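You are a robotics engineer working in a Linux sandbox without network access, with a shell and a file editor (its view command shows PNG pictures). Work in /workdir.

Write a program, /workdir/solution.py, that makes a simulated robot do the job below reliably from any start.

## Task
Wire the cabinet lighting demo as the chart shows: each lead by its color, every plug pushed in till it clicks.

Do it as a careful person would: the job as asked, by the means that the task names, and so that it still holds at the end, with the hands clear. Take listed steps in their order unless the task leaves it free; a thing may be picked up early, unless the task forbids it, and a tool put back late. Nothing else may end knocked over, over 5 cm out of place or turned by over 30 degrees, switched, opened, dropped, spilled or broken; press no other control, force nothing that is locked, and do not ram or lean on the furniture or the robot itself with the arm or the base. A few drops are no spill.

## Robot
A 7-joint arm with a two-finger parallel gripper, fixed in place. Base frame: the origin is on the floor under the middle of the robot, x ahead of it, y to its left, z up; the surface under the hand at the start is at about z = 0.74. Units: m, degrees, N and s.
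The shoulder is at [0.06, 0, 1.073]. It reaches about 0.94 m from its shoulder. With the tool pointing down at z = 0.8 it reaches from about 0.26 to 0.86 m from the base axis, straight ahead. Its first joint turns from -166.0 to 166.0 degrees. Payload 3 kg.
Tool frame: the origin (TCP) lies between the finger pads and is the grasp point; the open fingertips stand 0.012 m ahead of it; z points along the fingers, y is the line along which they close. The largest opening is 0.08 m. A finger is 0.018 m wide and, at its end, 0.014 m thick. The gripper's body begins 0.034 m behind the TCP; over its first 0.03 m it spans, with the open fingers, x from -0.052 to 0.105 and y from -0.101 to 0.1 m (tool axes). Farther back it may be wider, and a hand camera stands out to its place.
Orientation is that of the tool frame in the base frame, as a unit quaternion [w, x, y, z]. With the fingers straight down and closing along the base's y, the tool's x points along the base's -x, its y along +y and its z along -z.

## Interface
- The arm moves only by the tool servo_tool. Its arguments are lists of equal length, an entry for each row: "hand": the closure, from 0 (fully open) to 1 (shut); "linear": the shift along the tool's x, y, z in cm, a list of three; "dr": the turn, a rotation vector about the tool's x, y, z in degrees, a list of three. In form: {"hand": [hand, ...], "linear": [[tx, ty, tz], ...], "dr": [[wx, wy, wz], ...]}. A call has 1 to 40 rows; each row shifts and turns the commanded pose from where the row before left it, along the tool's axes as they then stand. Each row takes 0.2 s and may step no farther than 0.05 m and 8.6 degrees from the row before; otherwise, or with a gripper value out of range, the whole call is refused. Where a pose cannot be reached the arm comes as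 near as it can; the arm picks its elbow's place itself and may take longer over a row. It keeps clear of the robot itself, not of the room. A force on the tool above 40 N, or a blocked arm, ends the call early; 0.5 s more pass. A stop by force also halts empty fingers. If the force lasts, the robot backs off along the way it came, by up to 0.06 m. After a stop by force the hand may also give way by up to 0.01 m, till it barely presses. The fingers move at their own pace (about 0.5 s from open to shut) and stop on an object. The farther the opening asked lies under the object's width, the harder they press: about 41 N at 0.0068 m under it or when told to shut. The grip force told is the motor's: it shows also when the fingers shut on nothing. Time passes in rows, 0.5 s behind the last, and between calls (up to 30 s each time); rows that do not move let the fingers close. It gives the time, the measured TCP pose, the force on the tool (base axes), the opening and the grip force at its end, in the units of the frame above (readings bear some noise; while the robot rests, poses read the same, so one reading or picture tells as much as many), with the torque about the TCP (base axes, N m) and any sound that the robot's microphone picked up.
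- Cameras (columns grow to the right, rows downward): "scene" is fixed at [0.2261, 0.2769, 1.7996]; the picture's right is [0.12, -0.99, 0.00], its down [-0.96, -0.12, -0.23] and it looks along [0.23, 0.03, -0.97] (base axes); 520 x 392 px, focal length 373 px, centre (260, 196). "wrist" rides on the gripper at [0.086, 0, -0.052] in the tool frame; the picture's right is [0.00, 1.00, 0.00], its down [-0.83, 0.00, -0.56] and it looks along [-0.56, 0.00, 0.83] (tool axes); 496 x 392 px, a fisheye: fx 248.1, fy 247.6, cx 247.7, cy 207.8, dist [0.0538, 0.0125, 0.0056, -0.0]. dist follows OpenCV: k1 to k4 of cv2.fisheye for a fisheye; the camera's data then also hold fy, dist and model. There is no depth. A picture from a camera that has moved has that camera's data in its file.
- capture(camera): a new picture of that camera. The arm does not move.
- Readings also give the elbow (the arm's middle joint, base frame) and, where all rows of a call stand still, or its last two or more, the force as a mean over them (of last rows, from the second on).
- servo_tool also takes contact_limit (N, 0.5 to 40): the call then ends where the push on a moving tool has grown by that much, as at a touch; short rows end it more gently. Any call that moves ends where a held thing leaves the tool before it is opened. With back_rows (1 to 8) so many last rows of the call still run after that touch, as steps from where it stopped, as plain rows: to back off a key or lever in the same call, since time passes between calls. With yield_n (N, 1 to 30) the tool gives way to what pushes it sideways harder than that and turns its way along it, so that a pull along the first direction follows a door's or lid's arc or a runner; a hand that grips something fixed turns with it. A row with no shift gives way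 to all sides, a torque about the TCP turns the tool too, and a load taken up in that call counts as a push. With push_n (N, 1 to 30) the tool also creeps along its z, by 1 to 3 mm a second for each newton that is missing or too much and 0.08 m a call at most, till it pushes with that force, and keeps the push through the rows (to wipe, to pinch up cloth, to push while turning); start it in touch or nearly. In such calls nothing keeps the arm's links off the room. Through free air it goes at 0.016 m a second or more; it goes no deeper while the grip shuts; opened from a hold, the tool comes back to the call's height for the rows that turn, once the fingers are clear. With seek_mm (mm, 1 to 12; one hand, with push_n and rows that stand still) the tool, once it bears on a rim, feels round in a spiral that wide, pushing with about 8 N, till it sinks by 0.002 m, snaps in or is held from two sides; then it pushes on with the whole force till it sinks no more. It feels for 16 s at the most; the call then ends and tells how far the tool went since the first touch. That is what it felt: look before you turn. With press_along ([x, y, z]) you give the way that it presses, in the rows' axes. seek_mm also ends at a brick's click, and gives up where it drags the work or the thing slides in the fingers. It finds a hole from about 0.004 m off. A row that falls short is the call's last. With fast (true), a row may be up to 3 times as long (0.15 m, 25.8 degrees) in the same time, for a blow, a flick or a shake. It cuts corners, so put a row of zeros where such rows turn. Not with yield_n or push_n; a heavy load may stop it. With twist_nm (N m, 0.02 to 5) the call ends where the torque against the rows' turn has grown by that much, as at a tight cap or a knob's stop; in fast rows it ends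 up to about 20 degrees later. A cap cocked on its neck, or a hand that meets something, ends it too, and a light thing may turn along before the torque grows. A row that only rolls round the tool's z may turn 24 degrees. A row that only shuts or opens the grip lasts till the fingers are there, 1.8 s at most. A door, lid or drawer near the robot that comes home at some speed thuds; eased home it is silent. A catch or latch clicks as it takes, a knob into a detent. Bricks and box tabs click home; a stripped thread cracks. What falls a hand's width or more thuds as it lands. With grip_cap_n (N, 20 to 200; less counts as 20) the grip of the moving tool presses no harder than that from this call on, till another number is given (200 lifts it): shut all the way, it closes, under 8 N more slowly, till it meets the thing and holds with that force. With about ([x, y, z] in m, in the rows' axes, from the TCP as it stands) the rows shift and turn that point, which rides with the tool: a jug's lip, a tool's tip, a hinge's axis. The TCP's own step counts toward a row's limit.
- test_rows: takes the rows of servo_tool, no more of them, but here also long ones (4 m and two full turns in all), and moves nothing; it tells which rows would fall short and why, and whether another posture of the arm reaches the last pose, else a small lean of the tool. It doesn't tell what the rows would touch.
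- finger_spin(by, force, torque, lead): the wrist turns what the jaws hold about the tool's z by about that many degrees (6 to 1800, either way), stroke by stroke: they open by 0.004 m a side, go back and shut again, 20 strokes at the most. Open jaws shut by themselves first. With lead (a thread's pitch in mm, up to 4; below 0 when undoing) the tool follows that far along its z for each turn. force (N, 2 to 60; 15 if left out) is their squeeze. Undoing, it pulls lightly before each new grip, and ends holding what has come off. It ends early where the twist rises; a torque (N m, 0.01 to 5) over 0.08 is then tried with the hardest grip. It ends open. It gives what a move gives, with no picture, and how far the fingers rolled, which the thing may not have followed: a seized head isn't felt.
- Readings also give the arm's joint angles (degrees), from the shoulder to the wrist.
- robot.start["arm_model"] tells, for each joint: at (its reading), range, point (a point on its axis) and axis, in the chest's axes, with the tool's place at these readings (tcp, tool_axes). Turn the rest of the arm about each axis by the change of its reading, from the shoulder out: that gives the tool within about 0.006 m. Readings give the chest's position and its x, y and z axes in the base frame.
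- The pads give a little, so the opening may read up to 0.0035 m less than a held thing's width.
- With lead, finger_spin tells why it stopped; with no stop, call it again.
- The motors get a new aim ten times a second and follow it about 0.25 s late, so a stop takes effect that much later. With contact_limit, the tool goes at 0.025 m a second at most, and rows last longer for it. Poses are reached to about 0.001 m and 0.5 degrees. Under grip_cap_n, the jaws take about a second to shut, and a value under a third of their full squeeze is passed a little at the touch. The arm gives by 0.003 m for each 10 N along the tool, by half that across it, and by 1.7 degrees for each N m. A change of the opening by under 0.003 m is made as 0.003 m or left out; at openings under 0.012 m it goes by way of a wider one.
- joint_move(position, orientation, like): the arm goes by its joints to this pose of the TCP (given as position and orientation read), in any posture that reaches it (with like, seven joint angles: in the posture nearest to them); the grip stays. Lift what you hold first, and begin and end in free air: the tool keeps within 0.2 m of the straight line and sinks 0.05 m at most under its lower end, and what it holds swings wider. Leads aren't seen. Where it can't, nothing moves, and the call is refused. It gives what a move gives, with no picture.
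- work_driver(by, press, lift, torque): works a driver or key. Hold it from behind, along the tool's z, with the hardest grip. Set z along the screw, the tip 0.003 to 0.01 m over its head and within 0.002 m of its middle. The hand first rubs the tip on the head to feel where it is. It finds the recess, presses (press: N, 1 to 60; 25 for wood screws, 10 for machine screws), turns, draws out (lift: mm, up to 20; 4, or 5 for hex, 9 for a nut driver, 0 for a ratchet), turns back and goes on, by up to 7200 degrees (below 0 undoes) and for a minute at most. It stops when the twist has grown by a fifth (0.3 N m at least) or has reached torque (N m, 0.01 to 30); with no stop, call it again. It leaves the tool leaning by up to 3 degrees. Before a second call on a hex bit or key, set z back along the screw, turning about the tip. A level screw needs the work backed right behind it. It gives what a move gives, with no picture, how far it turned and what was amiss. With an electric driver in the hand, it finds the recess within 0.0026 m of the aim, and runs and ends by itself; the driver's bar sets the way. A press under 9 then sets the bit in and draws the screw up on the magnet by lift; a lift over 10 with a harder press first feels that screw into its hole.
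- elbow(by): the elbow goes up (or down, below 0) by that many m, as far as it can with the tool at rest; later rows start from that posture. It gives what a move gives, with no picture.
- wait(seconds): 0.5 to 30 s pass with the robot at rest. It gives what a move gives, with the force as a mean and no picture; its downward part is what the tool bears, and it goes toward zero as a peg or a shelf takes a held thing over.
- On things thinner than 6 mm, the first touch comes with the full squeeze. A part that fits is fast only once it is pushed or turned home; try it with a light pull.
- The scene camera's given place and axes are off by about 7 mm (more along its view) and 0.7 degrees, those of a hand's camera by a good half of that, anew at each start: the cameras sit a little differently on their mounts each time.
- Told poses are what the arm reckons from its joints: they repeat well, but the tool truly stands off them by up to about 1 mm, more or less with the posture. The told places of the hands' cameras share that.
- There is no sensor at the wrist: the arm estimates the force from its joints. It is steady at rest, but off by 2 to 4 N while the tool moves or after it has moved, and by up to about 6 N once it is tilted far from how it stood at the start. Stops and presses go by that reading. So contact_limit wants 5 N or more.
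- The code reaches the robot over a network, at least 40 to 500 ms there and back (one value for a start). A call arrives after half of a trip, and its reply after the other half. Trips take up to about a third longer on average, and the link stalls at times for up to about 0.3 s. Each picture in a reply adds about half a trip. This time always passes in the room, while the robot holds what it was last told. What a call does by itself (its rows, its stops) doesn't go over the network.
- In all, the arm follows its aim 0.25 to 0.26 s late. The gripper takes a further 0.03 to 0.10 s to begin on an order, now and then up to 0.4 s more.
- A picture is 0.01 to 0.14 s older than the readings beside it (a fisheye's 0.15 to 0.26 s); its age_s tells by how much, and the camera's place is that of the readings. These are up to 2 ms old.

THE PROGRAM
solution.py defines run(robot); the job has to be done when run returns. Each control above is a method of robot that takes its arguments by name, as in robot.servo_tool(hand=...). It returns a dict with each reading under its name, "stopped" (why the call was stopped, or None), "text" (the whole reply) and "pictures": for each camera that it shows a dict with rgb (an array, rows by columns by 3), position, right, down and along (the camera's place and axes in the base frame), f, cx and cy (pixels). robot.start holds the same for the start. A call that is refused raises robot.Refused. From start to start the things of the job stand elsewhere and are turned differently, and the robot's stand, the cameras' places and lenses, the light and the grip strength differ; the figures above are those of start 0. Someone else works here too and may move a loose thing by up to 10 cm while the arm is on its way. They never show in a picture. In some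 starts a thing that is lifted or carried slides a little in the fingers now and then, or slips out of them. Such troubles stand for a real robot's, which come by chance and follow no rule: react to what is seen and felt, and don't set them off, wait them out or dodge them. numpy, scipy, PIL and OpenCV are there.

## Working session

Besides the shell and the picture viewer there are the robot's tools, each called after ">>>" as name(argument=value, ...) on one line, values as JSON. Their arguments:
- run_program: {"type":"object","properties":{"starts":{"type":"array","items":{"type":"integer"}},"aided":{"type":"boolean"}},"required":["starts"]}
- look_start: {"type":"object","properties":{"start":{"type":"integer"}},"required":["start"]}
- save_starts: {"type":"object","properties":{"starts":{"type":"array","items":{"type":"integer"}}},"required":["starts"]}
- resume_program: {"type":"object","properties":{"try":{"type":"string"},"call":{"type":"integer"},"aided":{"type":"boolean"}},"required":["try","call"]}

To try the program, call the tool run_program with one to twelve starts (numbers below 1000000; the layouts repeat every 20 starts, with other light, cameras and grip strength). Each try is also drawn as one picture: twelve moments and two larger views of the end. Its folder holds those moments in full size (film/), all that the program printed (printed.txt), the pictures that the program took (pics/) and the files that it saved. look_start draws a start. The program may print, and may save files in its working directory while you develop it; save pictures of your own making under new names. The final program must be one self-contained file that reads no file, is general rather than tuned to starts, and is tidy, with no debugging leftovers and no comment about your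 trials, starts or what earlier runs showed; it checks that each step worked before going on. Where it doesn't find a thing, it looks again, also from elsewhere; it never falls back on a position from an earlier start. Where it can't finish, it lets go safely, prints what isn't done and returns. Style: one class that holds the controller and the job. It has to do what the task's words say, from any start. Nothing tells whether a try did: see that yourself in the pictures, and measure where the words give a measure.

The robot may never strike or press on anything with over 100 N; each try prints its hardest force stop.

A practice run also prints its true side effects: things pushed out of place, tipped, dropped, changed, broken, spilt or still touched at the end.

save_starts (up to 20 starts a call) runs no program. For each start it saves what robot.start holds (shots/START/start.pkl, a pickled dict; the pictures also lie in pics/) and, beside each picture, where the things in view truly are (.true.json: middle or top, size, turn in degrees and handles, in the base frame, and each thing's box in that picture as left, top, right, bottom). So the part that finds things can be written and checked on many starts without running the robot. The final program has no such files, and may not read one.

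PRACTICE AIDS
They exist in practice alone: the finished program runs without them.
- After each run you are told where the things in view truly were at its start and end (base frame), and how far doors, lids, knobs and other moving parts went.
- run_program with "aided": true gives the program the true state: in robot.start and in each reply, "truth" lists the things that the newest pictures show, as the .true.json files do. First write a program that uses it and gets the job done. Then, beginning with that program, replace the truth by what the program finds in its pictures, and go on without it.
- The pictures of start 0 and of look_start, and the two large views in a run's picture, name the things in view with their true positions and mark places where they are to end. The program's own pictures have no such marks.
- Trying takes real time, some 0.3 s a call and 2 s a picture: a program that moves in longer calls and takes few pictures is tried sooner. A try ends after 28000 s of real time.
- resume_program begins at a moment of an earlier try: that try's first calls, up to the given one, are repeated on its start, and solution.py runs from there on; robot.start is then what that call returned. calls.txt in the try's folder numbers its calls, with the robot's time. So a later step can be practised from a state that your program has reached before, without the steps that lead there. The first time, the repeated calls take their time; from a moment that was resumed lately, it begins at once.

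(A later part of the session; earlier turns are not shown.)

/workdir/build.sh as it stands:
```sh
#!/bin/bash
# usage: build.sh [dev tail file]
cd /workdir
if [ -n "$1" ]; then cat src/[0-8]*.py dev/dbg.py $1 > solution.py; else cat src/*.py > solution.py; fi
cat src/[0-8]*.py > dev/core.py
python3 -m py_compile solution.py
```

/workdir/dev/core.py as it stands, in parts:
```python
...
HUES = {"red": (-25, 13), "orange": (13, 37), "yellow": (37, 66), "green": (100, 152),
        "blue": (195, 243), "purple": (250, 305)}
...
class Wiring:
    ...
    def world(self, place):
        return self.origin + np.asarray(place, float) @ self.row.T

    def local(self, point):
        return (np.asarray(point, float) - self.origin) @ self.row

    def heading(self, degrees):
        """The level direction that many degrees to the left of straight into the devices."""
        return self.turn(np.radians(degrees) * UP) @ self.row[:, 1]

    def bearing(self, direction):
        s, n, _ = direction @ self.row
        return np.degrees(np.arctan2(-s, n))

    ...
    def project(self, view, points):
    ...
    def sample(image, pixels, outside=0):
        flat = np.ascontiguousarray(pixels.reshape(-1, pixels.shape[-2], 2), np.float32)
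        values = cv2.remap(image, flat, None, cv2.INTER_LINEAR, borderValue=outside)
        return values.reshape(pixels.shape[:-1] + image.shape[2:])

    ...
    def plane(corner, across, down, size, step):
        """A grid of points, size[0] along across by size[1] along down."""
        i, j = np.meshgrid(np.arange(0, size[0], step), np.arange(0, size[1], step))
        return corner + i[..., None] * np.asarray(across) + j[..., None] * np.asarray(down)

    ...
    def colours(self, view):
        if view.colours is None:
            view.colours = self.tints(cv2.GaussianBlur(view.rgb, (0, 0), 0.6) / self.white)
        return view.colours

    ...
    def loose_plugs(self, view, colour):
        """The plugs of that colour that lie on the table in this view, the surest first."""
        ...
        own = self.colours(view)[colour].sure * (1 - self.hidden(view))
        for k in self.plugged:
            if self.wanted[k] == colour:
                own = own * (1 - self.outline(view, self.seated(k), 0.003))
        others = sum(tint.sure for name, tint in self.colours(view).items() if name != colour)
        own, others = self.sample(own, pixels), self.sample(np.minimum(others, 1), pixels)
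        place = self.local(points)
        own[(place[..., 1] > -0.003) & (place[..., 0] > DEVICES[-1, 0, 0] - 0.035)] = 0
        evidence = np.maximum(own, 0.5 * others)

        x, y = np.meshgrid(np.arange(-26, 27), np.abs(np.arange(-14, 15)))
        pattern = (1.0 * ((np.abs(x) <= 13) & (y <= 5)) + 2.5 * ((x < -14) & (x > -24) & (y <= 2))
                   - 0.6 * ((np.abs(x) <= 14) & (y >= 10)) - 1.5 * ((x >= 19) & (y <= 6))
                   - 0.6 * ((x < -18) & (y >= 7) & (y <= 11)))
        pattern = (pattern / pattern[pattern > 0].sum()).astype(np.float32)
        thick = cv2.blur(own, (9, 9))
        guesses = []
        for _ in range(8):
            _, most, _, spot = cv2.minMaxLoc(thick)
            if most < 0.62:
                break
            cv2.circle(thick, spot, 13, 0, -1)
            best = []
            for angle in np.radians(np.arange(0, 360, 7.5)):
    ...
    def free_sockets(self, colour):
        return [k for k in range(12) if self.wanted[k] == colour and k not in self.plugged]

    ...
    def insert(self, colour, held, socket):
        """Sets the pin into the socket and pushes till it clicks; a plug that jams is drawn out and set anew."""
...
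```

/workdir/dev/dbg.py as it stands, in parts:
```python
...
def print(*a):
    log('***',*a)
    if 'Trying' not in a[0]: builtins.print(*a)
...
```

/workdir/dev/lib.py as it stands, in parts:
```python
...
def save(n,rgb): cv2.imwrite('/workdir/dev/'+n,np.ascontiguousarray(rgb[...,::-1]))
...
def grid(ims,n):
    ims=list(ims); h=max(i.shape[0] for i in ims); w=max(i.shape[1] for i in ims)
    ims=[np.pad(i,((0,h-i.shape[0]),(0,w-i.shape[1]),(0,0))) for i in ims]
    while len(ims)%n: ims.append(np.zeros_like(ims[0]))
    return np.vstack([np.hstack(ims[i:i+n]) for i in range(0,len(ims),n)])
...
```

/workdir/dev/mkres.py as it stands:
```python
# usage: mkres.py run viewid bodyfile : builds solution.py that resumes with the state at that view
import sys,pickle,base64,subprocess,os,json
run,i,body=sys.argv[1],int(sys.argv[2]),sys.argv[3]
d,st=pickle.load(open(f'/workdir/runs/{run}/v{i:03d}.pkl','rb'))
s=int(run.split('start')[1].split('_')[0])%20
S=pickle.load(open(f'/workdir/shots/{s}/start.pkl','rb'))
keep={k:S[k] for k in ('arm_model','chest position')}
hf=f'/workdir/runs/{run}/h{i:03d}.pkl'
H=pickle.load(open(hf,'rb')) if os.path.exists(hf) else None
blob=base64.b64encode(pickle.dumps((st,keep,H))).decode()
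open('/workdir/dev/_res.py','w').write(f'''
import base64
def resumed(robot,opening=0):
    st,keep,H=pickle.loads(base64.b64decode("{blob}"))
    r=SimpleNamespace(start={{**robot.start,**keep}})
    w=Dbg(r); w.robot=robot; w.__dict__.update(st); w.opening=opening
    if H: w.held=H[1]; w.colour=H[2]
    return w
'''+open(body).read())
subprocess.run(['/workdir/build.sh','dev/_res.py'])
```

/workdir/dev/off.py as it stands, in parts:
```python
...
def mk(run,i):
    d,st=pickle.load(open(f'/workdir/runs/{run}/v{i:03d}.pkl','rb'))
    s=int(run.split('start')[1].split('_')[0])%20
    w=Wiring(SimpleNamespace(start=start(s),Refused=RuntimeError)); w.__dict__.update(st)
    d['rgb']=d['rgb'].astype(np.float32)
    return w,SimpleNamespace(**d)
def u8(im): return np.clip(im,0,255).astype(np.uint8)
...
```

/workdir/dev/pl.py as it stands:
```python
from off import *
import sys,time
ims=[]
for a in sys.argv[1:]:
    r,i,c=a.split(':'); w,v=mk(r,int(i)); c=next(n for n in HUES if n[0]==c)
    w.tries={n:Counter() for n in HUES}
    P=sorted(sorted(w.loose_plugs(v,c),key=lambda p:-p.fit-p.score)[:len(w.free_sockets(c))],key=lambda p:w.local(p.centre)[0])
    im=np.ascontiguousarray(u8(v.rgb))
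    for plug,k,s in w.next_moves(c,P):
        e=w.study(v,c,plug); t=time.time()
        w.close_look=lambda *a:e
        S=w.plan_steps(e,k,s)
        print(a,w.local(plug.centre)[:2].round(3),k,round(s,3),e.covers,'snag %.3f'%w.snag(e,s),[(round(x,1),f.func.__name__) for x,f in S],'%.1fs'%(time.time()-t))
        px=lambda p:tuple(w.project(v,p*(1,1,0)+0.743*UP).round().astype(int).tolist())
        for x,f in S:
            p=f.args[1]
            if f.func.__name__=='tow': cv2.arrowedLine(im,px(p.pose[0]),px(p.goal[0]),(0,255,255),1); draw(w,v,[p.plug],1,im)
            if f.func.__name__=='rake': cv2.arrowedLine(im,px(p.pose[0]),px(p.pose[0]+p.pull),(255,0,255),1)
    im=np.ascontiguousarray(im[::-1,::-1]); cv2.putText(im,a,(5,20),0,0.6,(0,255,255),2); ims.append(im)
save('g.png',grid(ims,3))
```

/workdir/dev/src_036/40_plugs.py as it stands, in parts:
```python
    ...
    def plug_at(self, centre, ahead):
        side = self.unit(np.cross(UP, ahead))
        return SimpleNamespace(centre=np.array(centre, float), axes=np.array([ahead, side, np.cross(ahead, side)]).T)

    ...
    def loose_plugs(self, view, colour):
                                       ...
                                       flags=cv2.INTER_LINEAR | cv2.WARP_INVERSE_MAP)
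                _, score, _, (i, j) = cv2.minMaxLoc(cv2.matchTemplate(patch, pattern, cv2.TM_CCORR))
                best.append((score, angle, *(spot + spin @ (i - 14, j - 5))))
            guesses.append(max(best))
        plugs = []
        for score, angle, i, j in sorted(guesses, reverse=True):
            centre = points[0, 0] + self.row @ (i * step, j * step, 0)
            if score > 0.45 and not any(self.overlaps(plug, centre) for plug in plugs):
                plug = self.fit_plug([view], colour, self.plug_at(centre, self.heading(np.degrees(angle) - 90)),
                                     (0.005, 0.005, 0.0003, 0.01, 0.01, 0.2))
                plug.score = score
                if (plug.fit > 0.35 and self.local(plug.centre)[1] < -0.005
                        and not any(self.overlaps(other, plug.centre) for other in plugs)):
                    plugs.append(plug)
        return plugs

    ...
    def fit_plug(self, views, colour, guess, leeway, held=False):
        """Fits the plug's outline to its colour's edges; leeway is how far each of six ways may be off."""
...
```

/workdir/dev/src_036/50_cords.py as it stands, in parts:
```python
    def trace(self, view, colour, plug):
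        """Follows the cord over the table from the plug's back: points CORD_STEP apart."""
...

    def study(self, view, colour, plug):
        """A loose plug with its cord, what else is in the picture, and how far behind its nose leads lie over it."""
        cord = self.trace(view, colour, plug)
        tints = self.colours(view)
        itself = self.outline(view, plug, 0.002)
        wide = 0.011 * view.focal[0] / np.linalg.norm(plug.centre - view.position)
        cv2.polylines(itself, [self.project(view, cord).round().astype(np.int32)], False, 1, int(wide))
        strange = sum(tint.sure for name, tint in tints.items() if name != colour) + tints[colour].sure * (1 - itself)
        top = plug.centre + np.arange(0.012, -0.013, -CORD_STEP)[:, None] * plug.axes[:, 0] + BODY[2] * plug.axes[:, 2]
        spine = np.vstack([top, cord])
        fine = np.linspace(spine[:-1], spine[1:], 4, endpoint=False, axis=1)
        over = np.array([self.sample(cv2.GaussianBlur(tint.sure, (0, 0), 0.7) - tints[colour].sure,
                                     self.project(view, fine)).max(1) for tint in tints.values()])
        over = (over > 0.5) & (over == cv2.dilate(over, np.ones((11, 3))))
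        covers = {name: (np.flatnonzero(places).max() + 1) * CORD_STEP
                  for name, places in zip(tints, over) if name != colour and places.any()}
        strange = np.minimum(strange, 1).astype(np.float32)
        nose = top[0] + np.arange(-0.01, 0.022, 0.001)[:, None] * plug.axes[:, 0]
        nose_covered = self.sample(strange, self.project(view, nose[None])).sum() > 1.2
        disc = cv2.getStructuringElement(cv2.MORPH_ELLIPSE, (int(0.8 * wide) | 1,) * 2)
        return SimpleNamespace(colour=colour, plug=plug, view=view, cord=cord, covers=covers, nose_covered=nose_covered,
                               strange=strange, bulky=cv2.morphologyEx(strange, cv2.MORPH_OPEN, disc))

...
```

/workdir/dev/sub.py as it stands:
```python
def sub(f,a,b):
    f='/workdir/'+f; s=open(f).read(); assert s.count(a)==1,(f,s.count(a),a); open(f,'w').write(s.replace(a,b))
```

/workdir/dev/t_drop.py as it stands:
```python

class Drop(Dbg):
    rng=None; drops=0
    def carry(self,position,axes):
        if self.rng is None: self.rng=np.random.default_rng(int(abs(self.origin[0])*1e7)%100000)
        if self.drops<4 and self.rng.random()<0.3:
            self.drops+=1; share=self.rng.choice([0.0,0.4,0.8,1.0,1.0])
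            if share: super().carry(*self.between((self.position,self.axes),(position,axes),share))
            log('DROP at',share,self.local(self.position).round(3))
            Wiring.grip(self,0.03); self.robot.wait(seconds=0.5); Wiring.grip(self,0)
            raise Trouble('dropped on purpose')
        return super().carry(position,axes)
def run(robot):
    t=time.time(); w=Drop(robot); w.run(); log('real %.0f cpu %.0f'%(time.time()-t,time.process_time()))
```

```bash
cd /workdir; cp dev/core.py dev/core_old.py; python3 - <<'E'
import sys; sys.path.insert(0,'dev')
from sub import sub
sub('40_plugs.py' if False else 'src/40_plugs.py','''        evidence = np.maximum(own, 0.5 * others)

        x, y = np.meshgrid(np.arange(-26, 27), np.abs(np.arange(-14, 15)))
        pattern = (1.0 * ((np.abs(x) <= 13) & (y <= 5)) + 2.5 * ((x < -14) & (x > -24) & (y <= 2))
                   - 0.6 * ((np.abs(x) <= 14) & (y >= 10)) - 1.5 * ((x >= 19) & (y <= 6))
                   - 0.6 * ((x < -18) & (y >= 7) & (y <= 11)))
        pattern = (pattern / pattern[pattern > 0].sum()).astype(np.float32)
''','''        evidence = np.dstack([np.maximum(own, 0.5 * others), own])

        x, y = np.meshgrid(np.arange(-26, 27), np.abs(np.arange(-14, 15)))
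        body, cord = (np.abs(x) <= 13) & (y <= 5), (x < -14) & (x > -24) & (y <= 2)
        beside = ((np.abs(x) <= 14) & (y >= 10)) | ((x < -18) & (y >= 7) & (y <= 11))
        ahead = (x >= 19) & (y <= 6)
        pattern = np.dstack([body + 2.5 * cord - 0.6 * beside, -1.5 * ahead])
        pattern = (pattern / pattern[pattern > 0].sum()).astype(np.float32)
''')
E
./build.sh; cat > dev/cmp.py <<'E'
from off import *
import core_old,glob,sys,random,time
from multiprocessing import Pool
def job(f):
    run=f.split('/')[-2]; i=int(f[-7:-4])
    w,v=mk(run,i)
    if w.wanted is None or w.sockets is None or v.dist is None or v.opening<0.015 or not any(w.loose.values()): return []
    if w.local(v.tool[0])[2]<0.11: return []
    out=[]
    for c in HUES:
        n=len(w.free_sockets(c))
        if not n or not any(abs(w.local(p)[0]-w.local(v.position)[0])<0.2 for p in w.loose[c]): continue
        A,B=(sorted(K.loose_plugs(w,v,c),key=lambda p:-p.fit-p.score)[:n] for K in (core_old.Wiring,Wiring))
        same=len(A)==len(B) and all(any(np.linalg.norm(a.centre-b.centre)<0.003 and a.axes[:,0]@b.axes[:,0]>0.97 for b in B) for a in A)
        P=lambda p:'(%.3f %.3f b%.0f f%.2f s%.2f)'%(*w.local(p.centre)[:2],w.bearing(p.axes[:,0]),p.fit,p.score)
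        out.append((same,run,i,c,' '.join(map(P,A)),' '.join(map(P,B))))
    return out
F=sorted(glob.glob('/workdir/runs/03[67]*/v*.pkl')); random.seed(1); random.shuffle(F)
F=['/workdir/runs/037_start1016/v%d.pkl'%k for k in (114,118,121)]+F[:int(sys.argv[1])]
cv2.setNumThreads(1)
with Pool(2) as p: R=[r for o in p.imap(job,F,8) for r in o]
print(len(R),sum(not r[0] for r in R))
for r in R:
    if not r[0]: print(*r[1:4],'OLD',r[4],'NEW',r[5])
E
cd dev; time OMP_NUM_THREADS=1 python3 cmp.py 1500
```

```text
928 100
037_start1016 114 red OLD (0.698 -0.020 b40 f0.45 s0.58) NEW (0.708 -0.020 b-3 f0.45 s0.79)
037_start1016 118 red OLD (0.696 -0.021 b-147 f0.91 s0.88) NEW (0.696 -0.021 b33 f0.91 s0.98)
037_start1016 121 red OLD (0.697 -0.021 b-148 f0.88 s0.88) NEW (0.697 -0.021 b32 f0.88 s0.98)
037_start1016 140 red OLD (0.697 -0.022 b-147 f0.74 s0.87) NEW (0.697 -0.021 b33 f0.74 s0.95)
037_start1016 252 red OLD (0.697 -0.021 b-147 f0.87 s0.87) NEW (0.697 -0.021 b33 f0.85 s0.99)
037_start1016 214 red OLD (0.697 -0.021 b-148 f0.89 s0.89) NEW (0.697 -0.021 b32 f0.89 s0.98)
037_start1016 130 red OLD (0.697 -0.021 b-148 f0.91 s0.88) NEW (0.697 -0.021 b32 f0.91 s0.98)
037_start1016 213 red OLD (0.696 -0.021 b-147 f0.89 s0.87) NEW (0.696 -0.021 b33 f0.87 s1.00)
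037_start1016 183 red OLD (0.696 -0.021 b-147 f0.84 s0.87) NEW (0.696 -0.021 b33 f0.85 s0.99)
037_start1016 164 red OLD (0.697 -0.022 b-147 f0.69 s0.87) NEW (0.697 -0.021 b33 f0.74 s0.95)
036_start1179 58 purple OLD (0.163 -0.125 b-23 f0.90 s1.00) (0.237 -0.154 b-18 f0.70 s0.65) NEW (0.163 -0.125 b-23 f0.90 s1.00) (0.235 -0.165 b176 f0.48 s0.68)
037_start1016 117 red OLD (0.696 -0.021 b-147 f0.85 s0.87) NEW (0.696 -0.021 b33 f0.85 s0.99)
037_start1016 161 red OLD (0.697 -0.022 b-148 f0.74 s0.88) NEW (0.697 -0.021 b32 f0.76 s0.95)
037_start1016 142 red OLD (0.697 -0.021 b-148 f0.91 s0.88) NEW (0.697 -0.021 b32 f0.91 s0.97)
037_start1016 175 red OLD (0.696 -0.022 b-148 f0.91 s0.87) NEW (0.696 -0.022 b33 f0.91 s0.98)
037_start1016 138 red OLD (0.696 -0.021 b-147 f0.85 s0.87) NEW (0.696 -0.021 b33 f0.82 s0.99)
037_start1016 261 red OLD (0.696 -0.021 b-147 f0.84 s0.87) NEW (0.696 -0.021 b33 f0.82 s1.00)
037_start1016 155 red OLD (0.697 -0.022 b-147 f0.72 s0.87) NEW (0.697 -0.021 b33 f0.74 s0.95)
037_start1016 256 red OLD (0.697 -0.021 b-147 f0.89 s0.88) NEW (0.696 -0.021 b33 f0.88 s0.98)
037_start1016 154 red OLD (0.696 -0.022 b-148 f0.89 s0.89) NEW (0.696 -0.022 b32 f0.89 s0.98)
036_start1179 65 purple OLD (0.162 -0.125 b-22 f0.68 s0.74) (0.237 -0.154 b160 f0.66 s0.73) NEW (0.162 -0.125 b-22 f0.68 s0.74) (0.240 -0.146 b-21 f0.38 s0.74)
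037_start1016 200 red OLD (0.697 -0.021 b-148 f0.74 s0.87) NEW (0.697 -0.021 b32 f0.74 s0.95)
037_start1016 212 red OLD (0.697 -0.022 b-148 f0.72 s0.86) NEW (0.697 -0.021 b33 f0.76 s0.94)
037_start1016 198 red OLD (0.696 -0.022 b-147 f0.87 s0.87) NEW (0.696 -0.021 b33 f0.85 s1.00)
037_start1016 126 red OLD (0.696 -0.021 b-147 f0.84 s0.87) NEW (0.696 -0.021 b33 f0.84 s0.99)
037_start1016 168 red OLD (0.697 -0.021 b-148 f0.79 s0.88) NEW (0.697 -0.021 b33 f0.79 s1.00)
037_start1016 123 red OLD (0.696 -0.021 b-147 f0.87 s0.87) NEW (0.696 -0.021 b33 f0.87 s0.99)
037_start1016 234 red OLD (0.696 -0.021 b-147 f0.89 s0.88) NEW (0.696 -0.021 b33 f0.89 s1.00)
037_start1016 188 red OLD (0.697 -0.022 b-148 f0.70 s0.87) NEW (0.697 -0.021 b33 f0.76 s0.95)
037_start1016 229 red OLD (0.696 -0.021 b-148 f0.91 s0.88) NEW (0.696 -0.021 b32 f0.91 s0.98)
037_start1016 181 red OLD (0.697 -0.021 b-148 f0.91 s0.88) NEW (0.697 -0.021 b32 f0.91 s0.98)
037_start1016 262 red OLD (0.697 -0.021 b-148 f0.91 s0.87) NEW (0.697 -0.021 b33 f0.91 s0.98)
037_start1016 209 red OLD (0.697 -0.021 b-148 f0.74 s0.87) NEW (0.697 -0.021 b32 f0.74 s0.95)
037_start1016 116 red OLD (0.697 -0.022 b-147 f0.74 s0.87) NEW (0.697 -0.022 b33 f0.74 s0.95)
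037_start1016 246 red OLD (0.696 -0.021 b-148 f0.89 s0.87) NEW (0.696 -0.021 b32 f0.89 s1.00)
036_start1139 58 purple OLD (0.163 -0.124 b-24 f0.90 s0.99) (0.238 -0.153 b161 f0.71 s0.62) NEW (0.163 -0.124 b-24 f0.90 s0.99) (0.235 -0.166 b177 f0.49 s0.62)
037_start1016 137 red OLD (0.697 -0.022 b-148 f0.69 s0.87) NEW (0.697 -0.021 b33 f0.74 s0.95)
037_start1016 264 red OLD (0.697 -0.021 b-147 f0.89 s0.87) NEW (0.697 -0.021 b33 f0.89 s0.99)
037_start1016 241 red OLD (0.697 -0.021 b-148 f0.89 s0.88) NEW (0.697 -0.021 b32 f0.89 s0.97)
036_start1139 71 purple OLD (0.163 -0.123 b-23 f0.48 s0.71) NEW (0.158 -0.125 b3 f0.55 s0.79)
037_start1016 174 red OLD (0.696 -0.021 b-148 f0.89 s0.87) NEW (0.696 -0.021 b32 f0.89 s1.00)
037_start1016 171 red OLD (0.697 -0.021 b-147 f0.90 s0.87) NEW (0.697 -0.021 b33 f0.90 s1.00)
037_start1016 238 red OLD (0.697 -0.021 b-148 f0.89 s0.88) NEW (0.697 -0.021 b32 f0.89 s0.98)
037_start1016 114 red OLD (0.698 -0.020 b40 f0.45 s0.58) NEW (0.708 -0.020 b-3 f0.45 s0.79)
037_start1016 159 red OLD (0.697 -0.021 b-147 f0.84 s0.87) NEW (0.697 -0.021 b33 f0.84 s0.99)
037_start1016 222 red OLD (0.697 -0.021 b-147 f0.84 s0.87) NEW (0.697 -0.021 b33 f0.84 s0.99)
037_start1016 146 red OLD (0.697 -0.022 b-148 f0.70 s0.87) NEW (0.697 -0.022 b32 f0.74 s0.95)
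037_start1016 243 red OLD (0.696 -0.021 b-147 f0.82 s0.87) NEW (0.696 -0.021 b33 f0.82 s1.00)
037_start1016 165 red OLD (0.696 -0.021 b-148 f0.90 s0.87) NEW (0.696 -0.021 b33 f0.87 s0.99)
037_start1016 265 red OLD (0.696 -0.021 b-148 f0.91 s0.88) NEW (0.696 -0.021 b32 f0.91 s0.98)
037_start1016 133 red OLD (0.697 -0.021 b-148 f0.91 s0.88) NEW (0.697 -0.021 b33 f0.91 s0.98)
037_start1016 166 red OLD (0.697 -0.021 b-147 f0.91 s0.88) NEW (0.697 -0.021 b33 f0.91 s0.98)
037_start1016 228 red OLD (0.696 -0.021 b-147 f0.84 s0.87) NEW (0.696 -0.021 b33 f0.84 s1.00)
037_start1016 239 red OLD (0.697 -0.021 b-147 f0.74 s0.87) NEW (0.697 -0.021 b33 f0.74 s0.95)
037_start1016 124 red OLD (0.697 -0.021 b-148 f0.89 s0.88) NEW (0.697 -0.021 b32 f0.89 s0.97)
037_start1016 254 red OLD (0.698 -0.022 b-148 f0.70 s0.87) NEW (0.697 -0.022 b33 f0.74 s0.95)
037_start1016 204 red OLD (0.697 -0.021 b-148 f0.86 s0.87) NEW (0.697 -0.021 b32 f0.89 s1.00)
037_start1016 153 red OLD (0.696 -0.021 b-147 f0.82 s0.87) NEW (0.696 -0.021 b33 f0.85 s1.00)
037_start1016 266 red OLD (0.697 -0.022 b-148 f0.70 s0.87) NEW (0.697 -0.022 b33 f0.74 s0.95)
037_start1016 258 red OLD (0.696 -0.021 b-147 f0.90 s0.87) NEW (0.696 -0.021 b33 f0.87 s1.00)
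037_start1016 119 red OLD (0.697 -0.021 b-147 f0.74 s0.87) NEW (0.697 -0.021 b33 f0.72 s0.95)
037_start1016 268 red OLD (0.697 -0.021 b-148 f0.89 s0.88) NEW (0.697 -0.021 b33 f0.88 s0.97)
037_start1016 144 red OLD (0.696 -0.021 b-148 f0.90 s0.87) NEW (0.696 -0.021 b33 f0.90 s0.99)
036_start233 18 blue OLD (0.550 -0.170 b-159 f0.84 s0.89) NEW (0.550 -0.169 b21 f0.82 s0.92)
037_start1016 157 red OLD (0.697 -0.021 b-148 f0.89 s0.89) NEW (0.697 -0.021 b32 f0.89 s0.97)
037_start1004 89 purple OLD (0.145 -0.079 b20 f0.67 s0.65) NEW (0.145 -0.079 b-159 f0.67 s0.68)
037_start1016 215 red OLD (0.697 -0.022 b-148 f0.72 s0.87) NEW (0.697 -0.022 b33 f0.74 s0.94)
037_start1016 208 red OLD (0.697 -0.021 b-148 f0.91 s0.88) NEW (0.697 -0.021 b32 f0.91 s0.98)
037_start1016 125 red OLD (0.697 -0.022 b-148 f0.72 s0.87) NEW (0.697 -0.022 b32 f0.72 s0.95)
037_start1016 233 red OLD (0.697 -0.022 b-147 f0.74 s0.87) NEW (0.697 -0.022 b33 f0.74 s0.95)
037_start1016 160 red OLD (0.697 -0.021 b-148 f0.91 s0.88) NEW (0.697 -0.021 b32 f0.91 s0.98)
037_start1016 219 red OLD (0.697 -0.021 b-147 f0.84 s0.87) NEW (0.697 -0.021 b33 f0.84 s1.00)
037_start1004 86 purple OLD (0.303 -0.047 b-7 f0.85 s0.99) (0.145 -0.079 b22 f0.53 s0.67) NEW (0.303 -0.047 b-7 f0.85 s0.99) (0.145 -0.079 b-158 f0.53 s0.70)
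037_start1016 136 red OLD (0.697 -0.021 b-148 f0.89 s0.88) NEW (0.696 -0.021 b32 f0.89 s0.98)
037_start1005 17 yellow OLD (-0.006 -0.058 b-2 f0.90 s1.00) NEW (-0.006 -0.058 b-2 f0.90 s1.00) (0.074 -0.060 b-1 f0.43 s0.82)
037_start1016 186 red OLD (0.697 -0.021 b-147 f0.89 s0.87) NEW (0.697 -0.021 b33 f0.87 s0.99)
037_start1016 197 red OLD (0.697 -0.022 b-148 f0.72 s0.87) NEW (0.697 -0.021 b32 f0.74 s0.95)
037_start1016 223 red OLD (0.697 -0.021 b-148 f0.91 s0.88) NEW (0.697 -0.021 b32 f0.89 s0.97)
037_start1016 176 red OLD (0.697 -0.022 b-148 f0.70 s0.87) NEW (0.697 -0.022 b32 f0.74 s0.95)
037_start1016 184 red OLD (0.696 -0.021 b-148 f0.91 s0.88) NEW (0.696 -0.021 b32 f0.91 s0.98)
037_start1016 167 red OLD (0.697 -0.022 b-148 f0.74 s0.87) NEW (0.697 -0.022 b32 f0.76 s0.95)
037_start1016 118 red OLD (0.696 -0.021 b-147 f0.91 s0.88) NEW (0.696 -0.021 b33 f0.91 s0.98)
036_start1179 71 purple OLD (0.162 -0.127 b-23 f0.45 s0.72) NEW (0.160 -0.125 b-7 f0.36 s0.80)
037_start1016 185 red OLD (0.697 -0.022 b-148 f0.72 s0.87) NEW (0.697 -0.022 b33 f0.74 s0.95)
037_start1016 172 red OLD (0.697 -0.021 b-148 f0.91 s0.88) NEW (0.697 -0.021 b32 f0.89 s0.97)
037_start1016 173 red OLD (0.697 -0.022 b-148 f0.70 s0.86) NEW (0.697 -0.021 b33 f0.74 s0.95)
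037_start1016 220 red OLD (0.697 -0.021 b-148 f0.91 s0.88) NEW (0.697 -0.021 b32 f0.89 s0.97)
037_start1016 147 red OLD (0.696 -0.021 b-147 f0.89 s0.87) NEW (0.696 -0.021 b33 f0.89 s1.00)
037_start1016 255 red OLD (0.696 -0.021 b-147 f0.85 s0.87) NEW (0.696 -0.021 b33 f0.84 s0.99)
037_start1016 231 red OLD (0.696 -0.021 b-147 f0.90 s0.87) NEW (0.696 -0.021 b33 f0.89 s1.00)
037_start1016 120 red OLD (0.696 -0.021 b-147 f0.87 s0.87) NEW (0.696 -0.021 b33 f0.87 s1.00)
037_start1016 202 red OLD (0.696 -0.021 b-147 f0.91 s0.88) NEW (0.696 -0.021 b33 f0.89 s0.97)
037_start1016 211 red OLD (0.696 -0.021 b-148 f0.89 s0.88) NEW (0.696 -0.021 b33 f0.89 s0.97)
037_start1016 232 red OLD (0.697 -0.021 b-148 f0.91 s0.88) NEW (0.697 -0.021 b33 f0.91 s0.98)
037_start1016 169 red OLD (0.697 -0.021 b-148 f0.91 s0.88) NEW (0.697 -0.021 b33 f0.91 s0.97)
037_start1016 192 red OLD (0.696 -0.021 b-147 f0.84 s0.87) NEW (0.696 -0.021 b33 f0.82 s0.99)
037_start1016 230 red OLD (0.697 -0.022 b-148 f0.72 s0.87) NEW (0.697 -0.021 b33 f0.72 s0.95)
037_start1016 180 red OLD (0.697 -0.021 b-148 f0.89 s0.87) NEW (0.697 -0.021 b33 f0.87 s1.00)
037_start1016 236 red OLD (0.697 -0.022 b-148 f0.74 s0.87) NEW (0.697 -0.021 b33 f0.72 s0.95)
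037_start1016 115 red OLD (0.696 -0.021 b-147 f0.91 s0.88) NEW (0.696 -0.021 b33 f0.89 s0.98)
real	3m0.842s
user	5m45.195s
sys	0m9.110s
```

```bash
cd /workdir/dev; cat > crop.py <<'E'
from off import *
import sys
ims=[]
for a in sys.argv[1:]:
    r,i,s,n=a.split(':'); w,v=mk(r,int(i))
    pts=w.plane(w.world((float(s)-0.07,float(n)+0.07,0.006)),w.row[:,0],-w.row[:,1],(0.14,0.14),0.0004)
    im=np.ascontiguousarray(u8(w.sample(v.rgb,w.project(v,pts))))[:350,:350].copy(); cv2.putText(im,r[4:]+':'+i,(5,20),0,0.6,(0,255,255),2); ims.append(im)
save('g.png',grid(ims,4))
E
python3 crop.py 036_start1179:58:0.237:-0.154 036_start1179:65:0.237:-0.154 036_start1139:58:0.237:-0.154 036_start1139:71:0.163:-0.123 036_start233:18:0.55:-0.17 037_start1004:89:0.145:-0.079 037_start1004:86:0.145:-0.079 037_start1005:17:0.074:-0.06
```

```text
(no output)
```

View /workdir/dev/g.png

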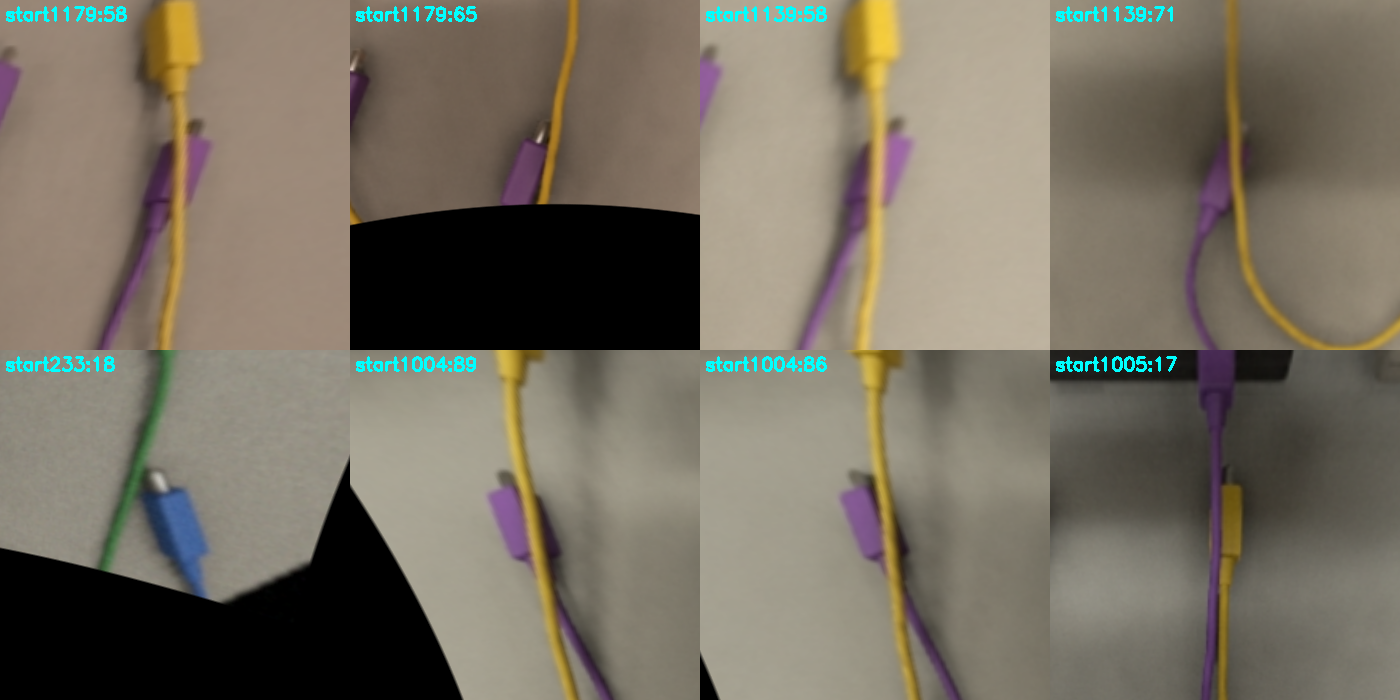

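```bash
cd /workdir; cp dev/src_036/40_plugs.py src/40_plugs.py; python3 - <<'E'
import sys; sys.path.insert(0,'dev')
from sub import sub
sub('src/40_plugs.py','''                plug = self.fit_plug([view], colour, self.plug_at(centre, self.heading(np.degrees(angle) - 90)),
                                     (0.005, 0.005, 0.0003, 0.01, 0.01, 0.2))
                plug.score = score
''','''                plug = self.fit_plug([view], colour, self.plug_at(centre, self.heading(np.degrees(angle) - 90)),
                                     (0.005, 0.005, 0.0003, 0.01, 0.01, 0.2))
                plug.score, plug.axes = score, self.right_way_round(view, colour, plug)
''')
sub('src/50_cords.py','''    def study(self''','''    def right_way_round(self, view, colour, plug):
        """The plug's axes, turned about if its cord is plainly seen to leave by the other end."""
        ways = [SimpleNamespace(centre=plug.centre, axes=plug.axes * (way, way, 1)) for way in (1, -1)]
        cords = [self.project(view, self.trace(view, colour, way)[None, :10]) for way in ways]
        behind, ahead = (self.sample(self.colours(view)[colour].sure, cord).sum() for cord in cords)
        return ways[int(ahead > 2 * behind + 1.5)].axes

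    def study(self''')
E
./build.sh; cd dev; sed -i 's#random.seed(1); random.shuffle(F)#F=[f for f in F if not ("1016" in f and int(f[-7:-4])>115)]; random.seed(1); random.shuffle(F)#' cmp.py; time OMP_NUM_THREADS=1 python3 cmp.py 3500
```

```text
1365 13
037_start1016 118 red OLD (0.696 -0.021 b-147 f0.91 s0.88) NEW (0.696 -0.021 b33 f0.91 s0.88)
037_start1016 121 red OLD (0.697 -0.021 b-148 f0.88 s0.88) NEW (0.697 -0.021 b32 f0.88 s0.88)
036_start1139 58 purple OLD (0.163 -0.124 b-24 f0.90 s0.99) (0.238 -0.153 b161 f0.71 s0.62) NEW (0.163 -0.124 b-24 f0.90 s0.99) (0.238 -0.153 b-19 f0.71 s0.62)
037_start1016 113 red OLD (0.696 -0.021 b-147 f0.87 s0.87) NEW (0.696 -0.021 b33 f0.87 s0.87)
037_start1003 38 green OLD (0.402 -0.075 b2 f0.89 s0.95) (0.482 -0.072 b-179 f0.70 s0.86) NEW (0.402 -0.075 b2 f0.89 s0.95) (0.482 -0.072 b1 f0.70 s0.86)
036_start233 18 blue OLD (0.550 -0.170 b-159 f0.84 s0.89) NEW (0.550 -0.170 b21 f0.84 s0.89)
037_start1000 32 orange OLD (0.391 -0.075 b-3 f0.89 s0.94) (0.311 -0.069 b178 f0.79 s0.81) NEW (0.391 -0.075 b-3 f0.89 s0.94) (0.311 -0.069 b-2 f0.79 s0.81)
037_start1016 115 red OLD (0.696 -0.021 b-147 f0.91 s0.88) NEW (0.696 -0.021 b33 f0.91 s0.88)
037_start1004 39 orange OLD (0.335 -0.106 b33 f0.87 s1.00) (0.616 -0.127 b148 f0.80 s0.82) NEW (0.335 -0.106 b33 f0.87 s1.00) (0.616 -0.127 b-32 f0.80 s0.82)
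037_start1004 84 purple OLD (0.302 -0.047 b-6 f0.84 s0.99) (0.145 -0.079 b-159 f0.73 s0.65) NEW (0.302 -0.047 b-6 f0.84 s0.99) (0.145 -0.079 b21 f0.73 s0.65)
036_start1166 29 green OLD (0.538 -0.056 b-152 f0.83 s0.77) (0.465 -0.092 b28 f0.58 s0.85) NEW (0.538 -0.056 b28 f0.83 s0.77) (0.465 -0.092 b28 f0.58 s0.85)
036_start1026 29 green OLD (0.538 -0.056 b-152 f0.87 s0.76) (0.466 -0.091 b27 f0.67 s0.85) NEW (0.538 -0.056 b28 f0.87 s0.76) (0.466 -0.091 b27 f0.67 s0.85)
036_start1179 55 yellow OLD (0.118 -0.209 b-28 f0.88 s0.95) (-0.016 -0.314 b9 f0.36 s0.75) NEW (0.118 -0.209 b-28 f0.88 s0.95) (-0.016 -0.314 b-171 f0.36 s0.75)
real	4m5.511s
user	7m49.655s
sys	0m10.234s
```

```bash
cd /workdir/dev; python3 crop.py 037_start1003:38:0.482:-0.072 037_start1000:32:0.311:-0.069 037_start1004:39:0.616:-0.127 036_start1166:29:0.538:-0.056 036_start1179:55:-0.016:-0.314; python3 pl.py 037_start1016:118:r >/tmp/o; cat /tmp/o; cp g.png g2.png;  python3 crop.py 037_start1003:38:0.482:-0.072 037_start1000:32:0.311:-0.069 037_start1004:39:0.616:-0.127 036_start1166:29:0.538:-0.056 036_start1179:55:-0.016:-0.314; grep -n "v11[0-6]" ../runs/037_start1016/log.txt; grep -n "capture" ../runs/037_start1016/calls.txt | sed -n 110,116p
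```

```text
037_start1016:118:r [ 0.696 -0.021] 10 0.735 {} snag 0.000 [(np.float64(2.9), 'tow')] 1.1s
222:  hover v110 [-0.1 -0.2  0.2] [-3.  0. -3.] fit 0.55
224:  hold v111 d [-0.   0.7  0.7] [0.4 2.3 0.3] fit 0.76 w 0.0112 F [ 2. -0.  1.]
227: seat 11 v112 [-0.   0.5 -0.3] b-0 fit 0.81 rel -1.05
228: seat 10 v113 None
229:RED t1233 v114 (0.698 -0.020 b40 f0.45 s0.58)
230: take (0.696 -0.021 b-147 f0.91 s0.88) v115 -> 10 cord 1 {} None
231: take (0.696 -0.021 b-147 f0.91 s0.88) v115 -> None cord 1 {} None
682:682 1185.5 s capture
695:695 1209.4 s capture
703:703 1224.9 s capture
706:706 1228.2 s capture
710:710 1232.9 s capture
713:713 1236.7 s capture
716:716 1240.0 s capture
```

View /workdir/dev/g.png

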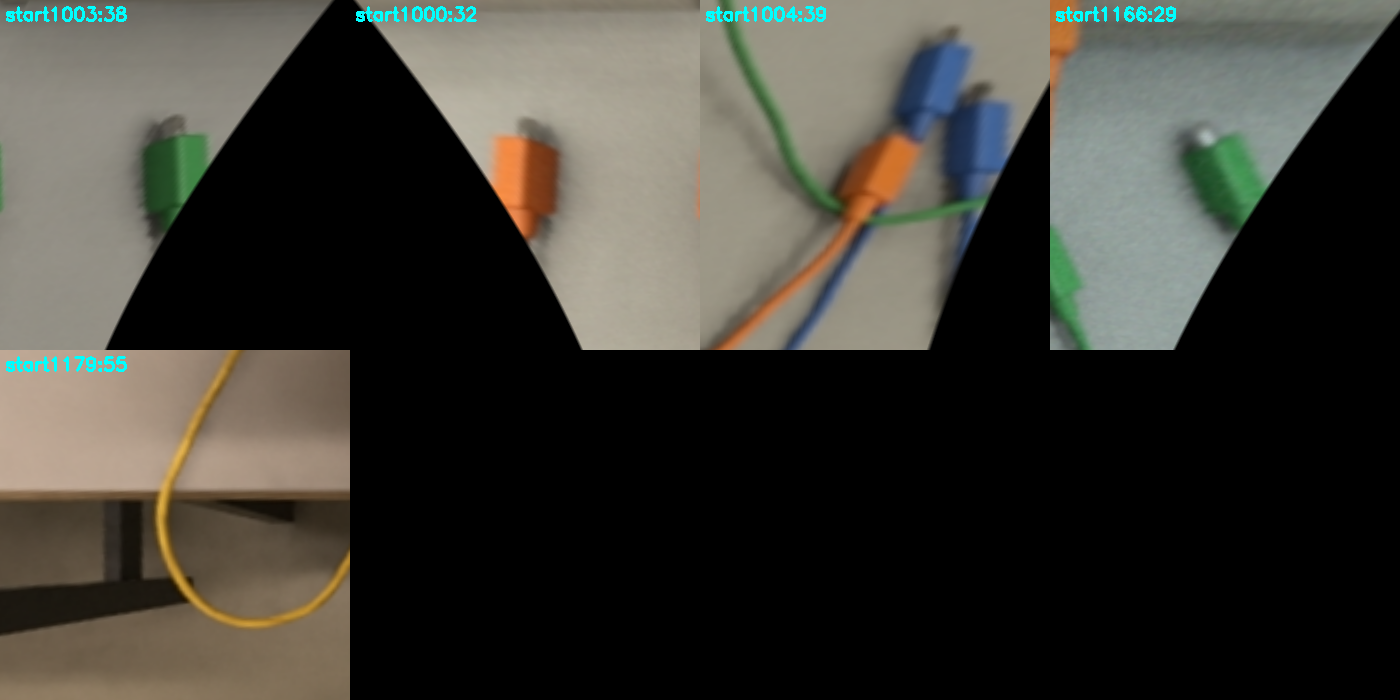

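```bash
cd /workdir; python3 dev/mkres.py 037_start1016 113 dev/r_wire.py; tail -12 solution.py | cut -c1-150
```

```text
def resumed(robot,opening=0):
    st,keep,H=pickle.loads(base64.b64decode("gASVMgkAAAAAAAB9lCiMBW1vdW50lIwWbnVtcHkuX2NvcmUubXVsdGlhcnJheZSMDF9yZWNvbnN0cnVjdJSTlIwFbnVtcHmUjAduZGFyc
    r=SimpleNamespace(start={**robot.start,**keep})
    w=Dbg(r); w.robot=robot; w.__dict__.update(st); w.opening=opening
    if H: w.held=H[1]; w.colour=H[2]
    return w
def run(robot):
    t=time.time(); w=resumed(robot,robot.start['grip_width'])
    w.tries={c:Counter() for c in HUES}; w.put_off={}
    for k in w.plugged: w.clicked.add(k)
    w.find_row=w.read_chart=w.survey=lambda:None
    w.run(); log('real %.0f cpu %.0f'%(time.time()-t,time.process_time()))
```

>>> resume_program(try="037_start1016", call=706)

```text
start 1016: the program ran to its end; ended at 1490 s after 197 calls; force stops 0; side effects: none; picture: runs/038_start1016/film.png
truly, at the start (base frame, m): purple lead middle [0.365, 0.255, 0.743]; purple plug middle [0.419, 0.357, 0.746], turned -52.0 degrees; purple plug middle [0.474, 0.3, 0.746], turned -50.0 degrees; yellow lead middle [0.273, 0.485, 0.743]; yellow plug middle [0.288, 0.601, 0.746], turned -27.0 degrees; yellow plug middle [0.359, 0.564, 0.746], turned -27.0 degrees; orange lead middle [0.416, 0.283, 0.743]; orange plug middle [0.499, 0.365, 0.746], turned -66.0 degrees; orange plug middle [0.531, 0.29, 0.746], turned -62.0 degrees; red lead middle [0.808, -0.045, 0.743]; red plug middle [0.799, 0.071, 0.746], turned -16.0 degrees; red plug middle [0.876, 0.05, 0.746], turned -16.0 degrees; green lead middle [0.555, 0.231, 0.743]; green plug middle [0.622, 0.326, 0.746], turned -56.0 degrees; green plug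 middle [0.668, 0.26, 0.746], turned -56.0 degrees; blue lead middle [0.618, 0.066, 0.743]
truly, at the end (base frame, m): purple lead middle [0.409, 0.443, 0.754]; purple plug middle [0.393, 0.591, 0.77], turned -45.0 degrees; purple plug middle [0.559, 0.425, 0.77], turned -47.0 degrees; yellow lead middle [0.415, 0.416, 0.755]; yellow plug middle [0.46, 0.524, 0.77], turned -45.0 degrees; yellow plug middle [0.526, 0.458, 0.77], turned -45.0 degrees; orange lead middle [0.547, 0.284, 0.755]; orange plug middle [0.592, 0.392, 0.77], turned -45.0 degrees; orange plug middle [0.657, 0.326, 0.77], turned -45.0 degrees; red lead middle [0.722, 0.139, 0.759]; red plug middle [0.689, 0.295, 0.77], turned -45.0 degrees; red plug middle [0.863, 0.121, 0.771], turned -45.0 degrees; green lead middle [0.746, 0.115, 0.756]; green plug middle [0.72, 0.264, 0.77], turned -45.0 degrees; green plug middle [0.902, 0.082, 0.77], turned -47.0 degrees; blue lead middle [0.718, 0.115, 0.752]
All twelve plugs clicked in as the chart shows and are still home.
```

```bash
cd /workdir; rm -rf dev/src_039; cp -r src dev/src_039; ./build.sh dev/t_drop.py
```

```text
(no output)
```

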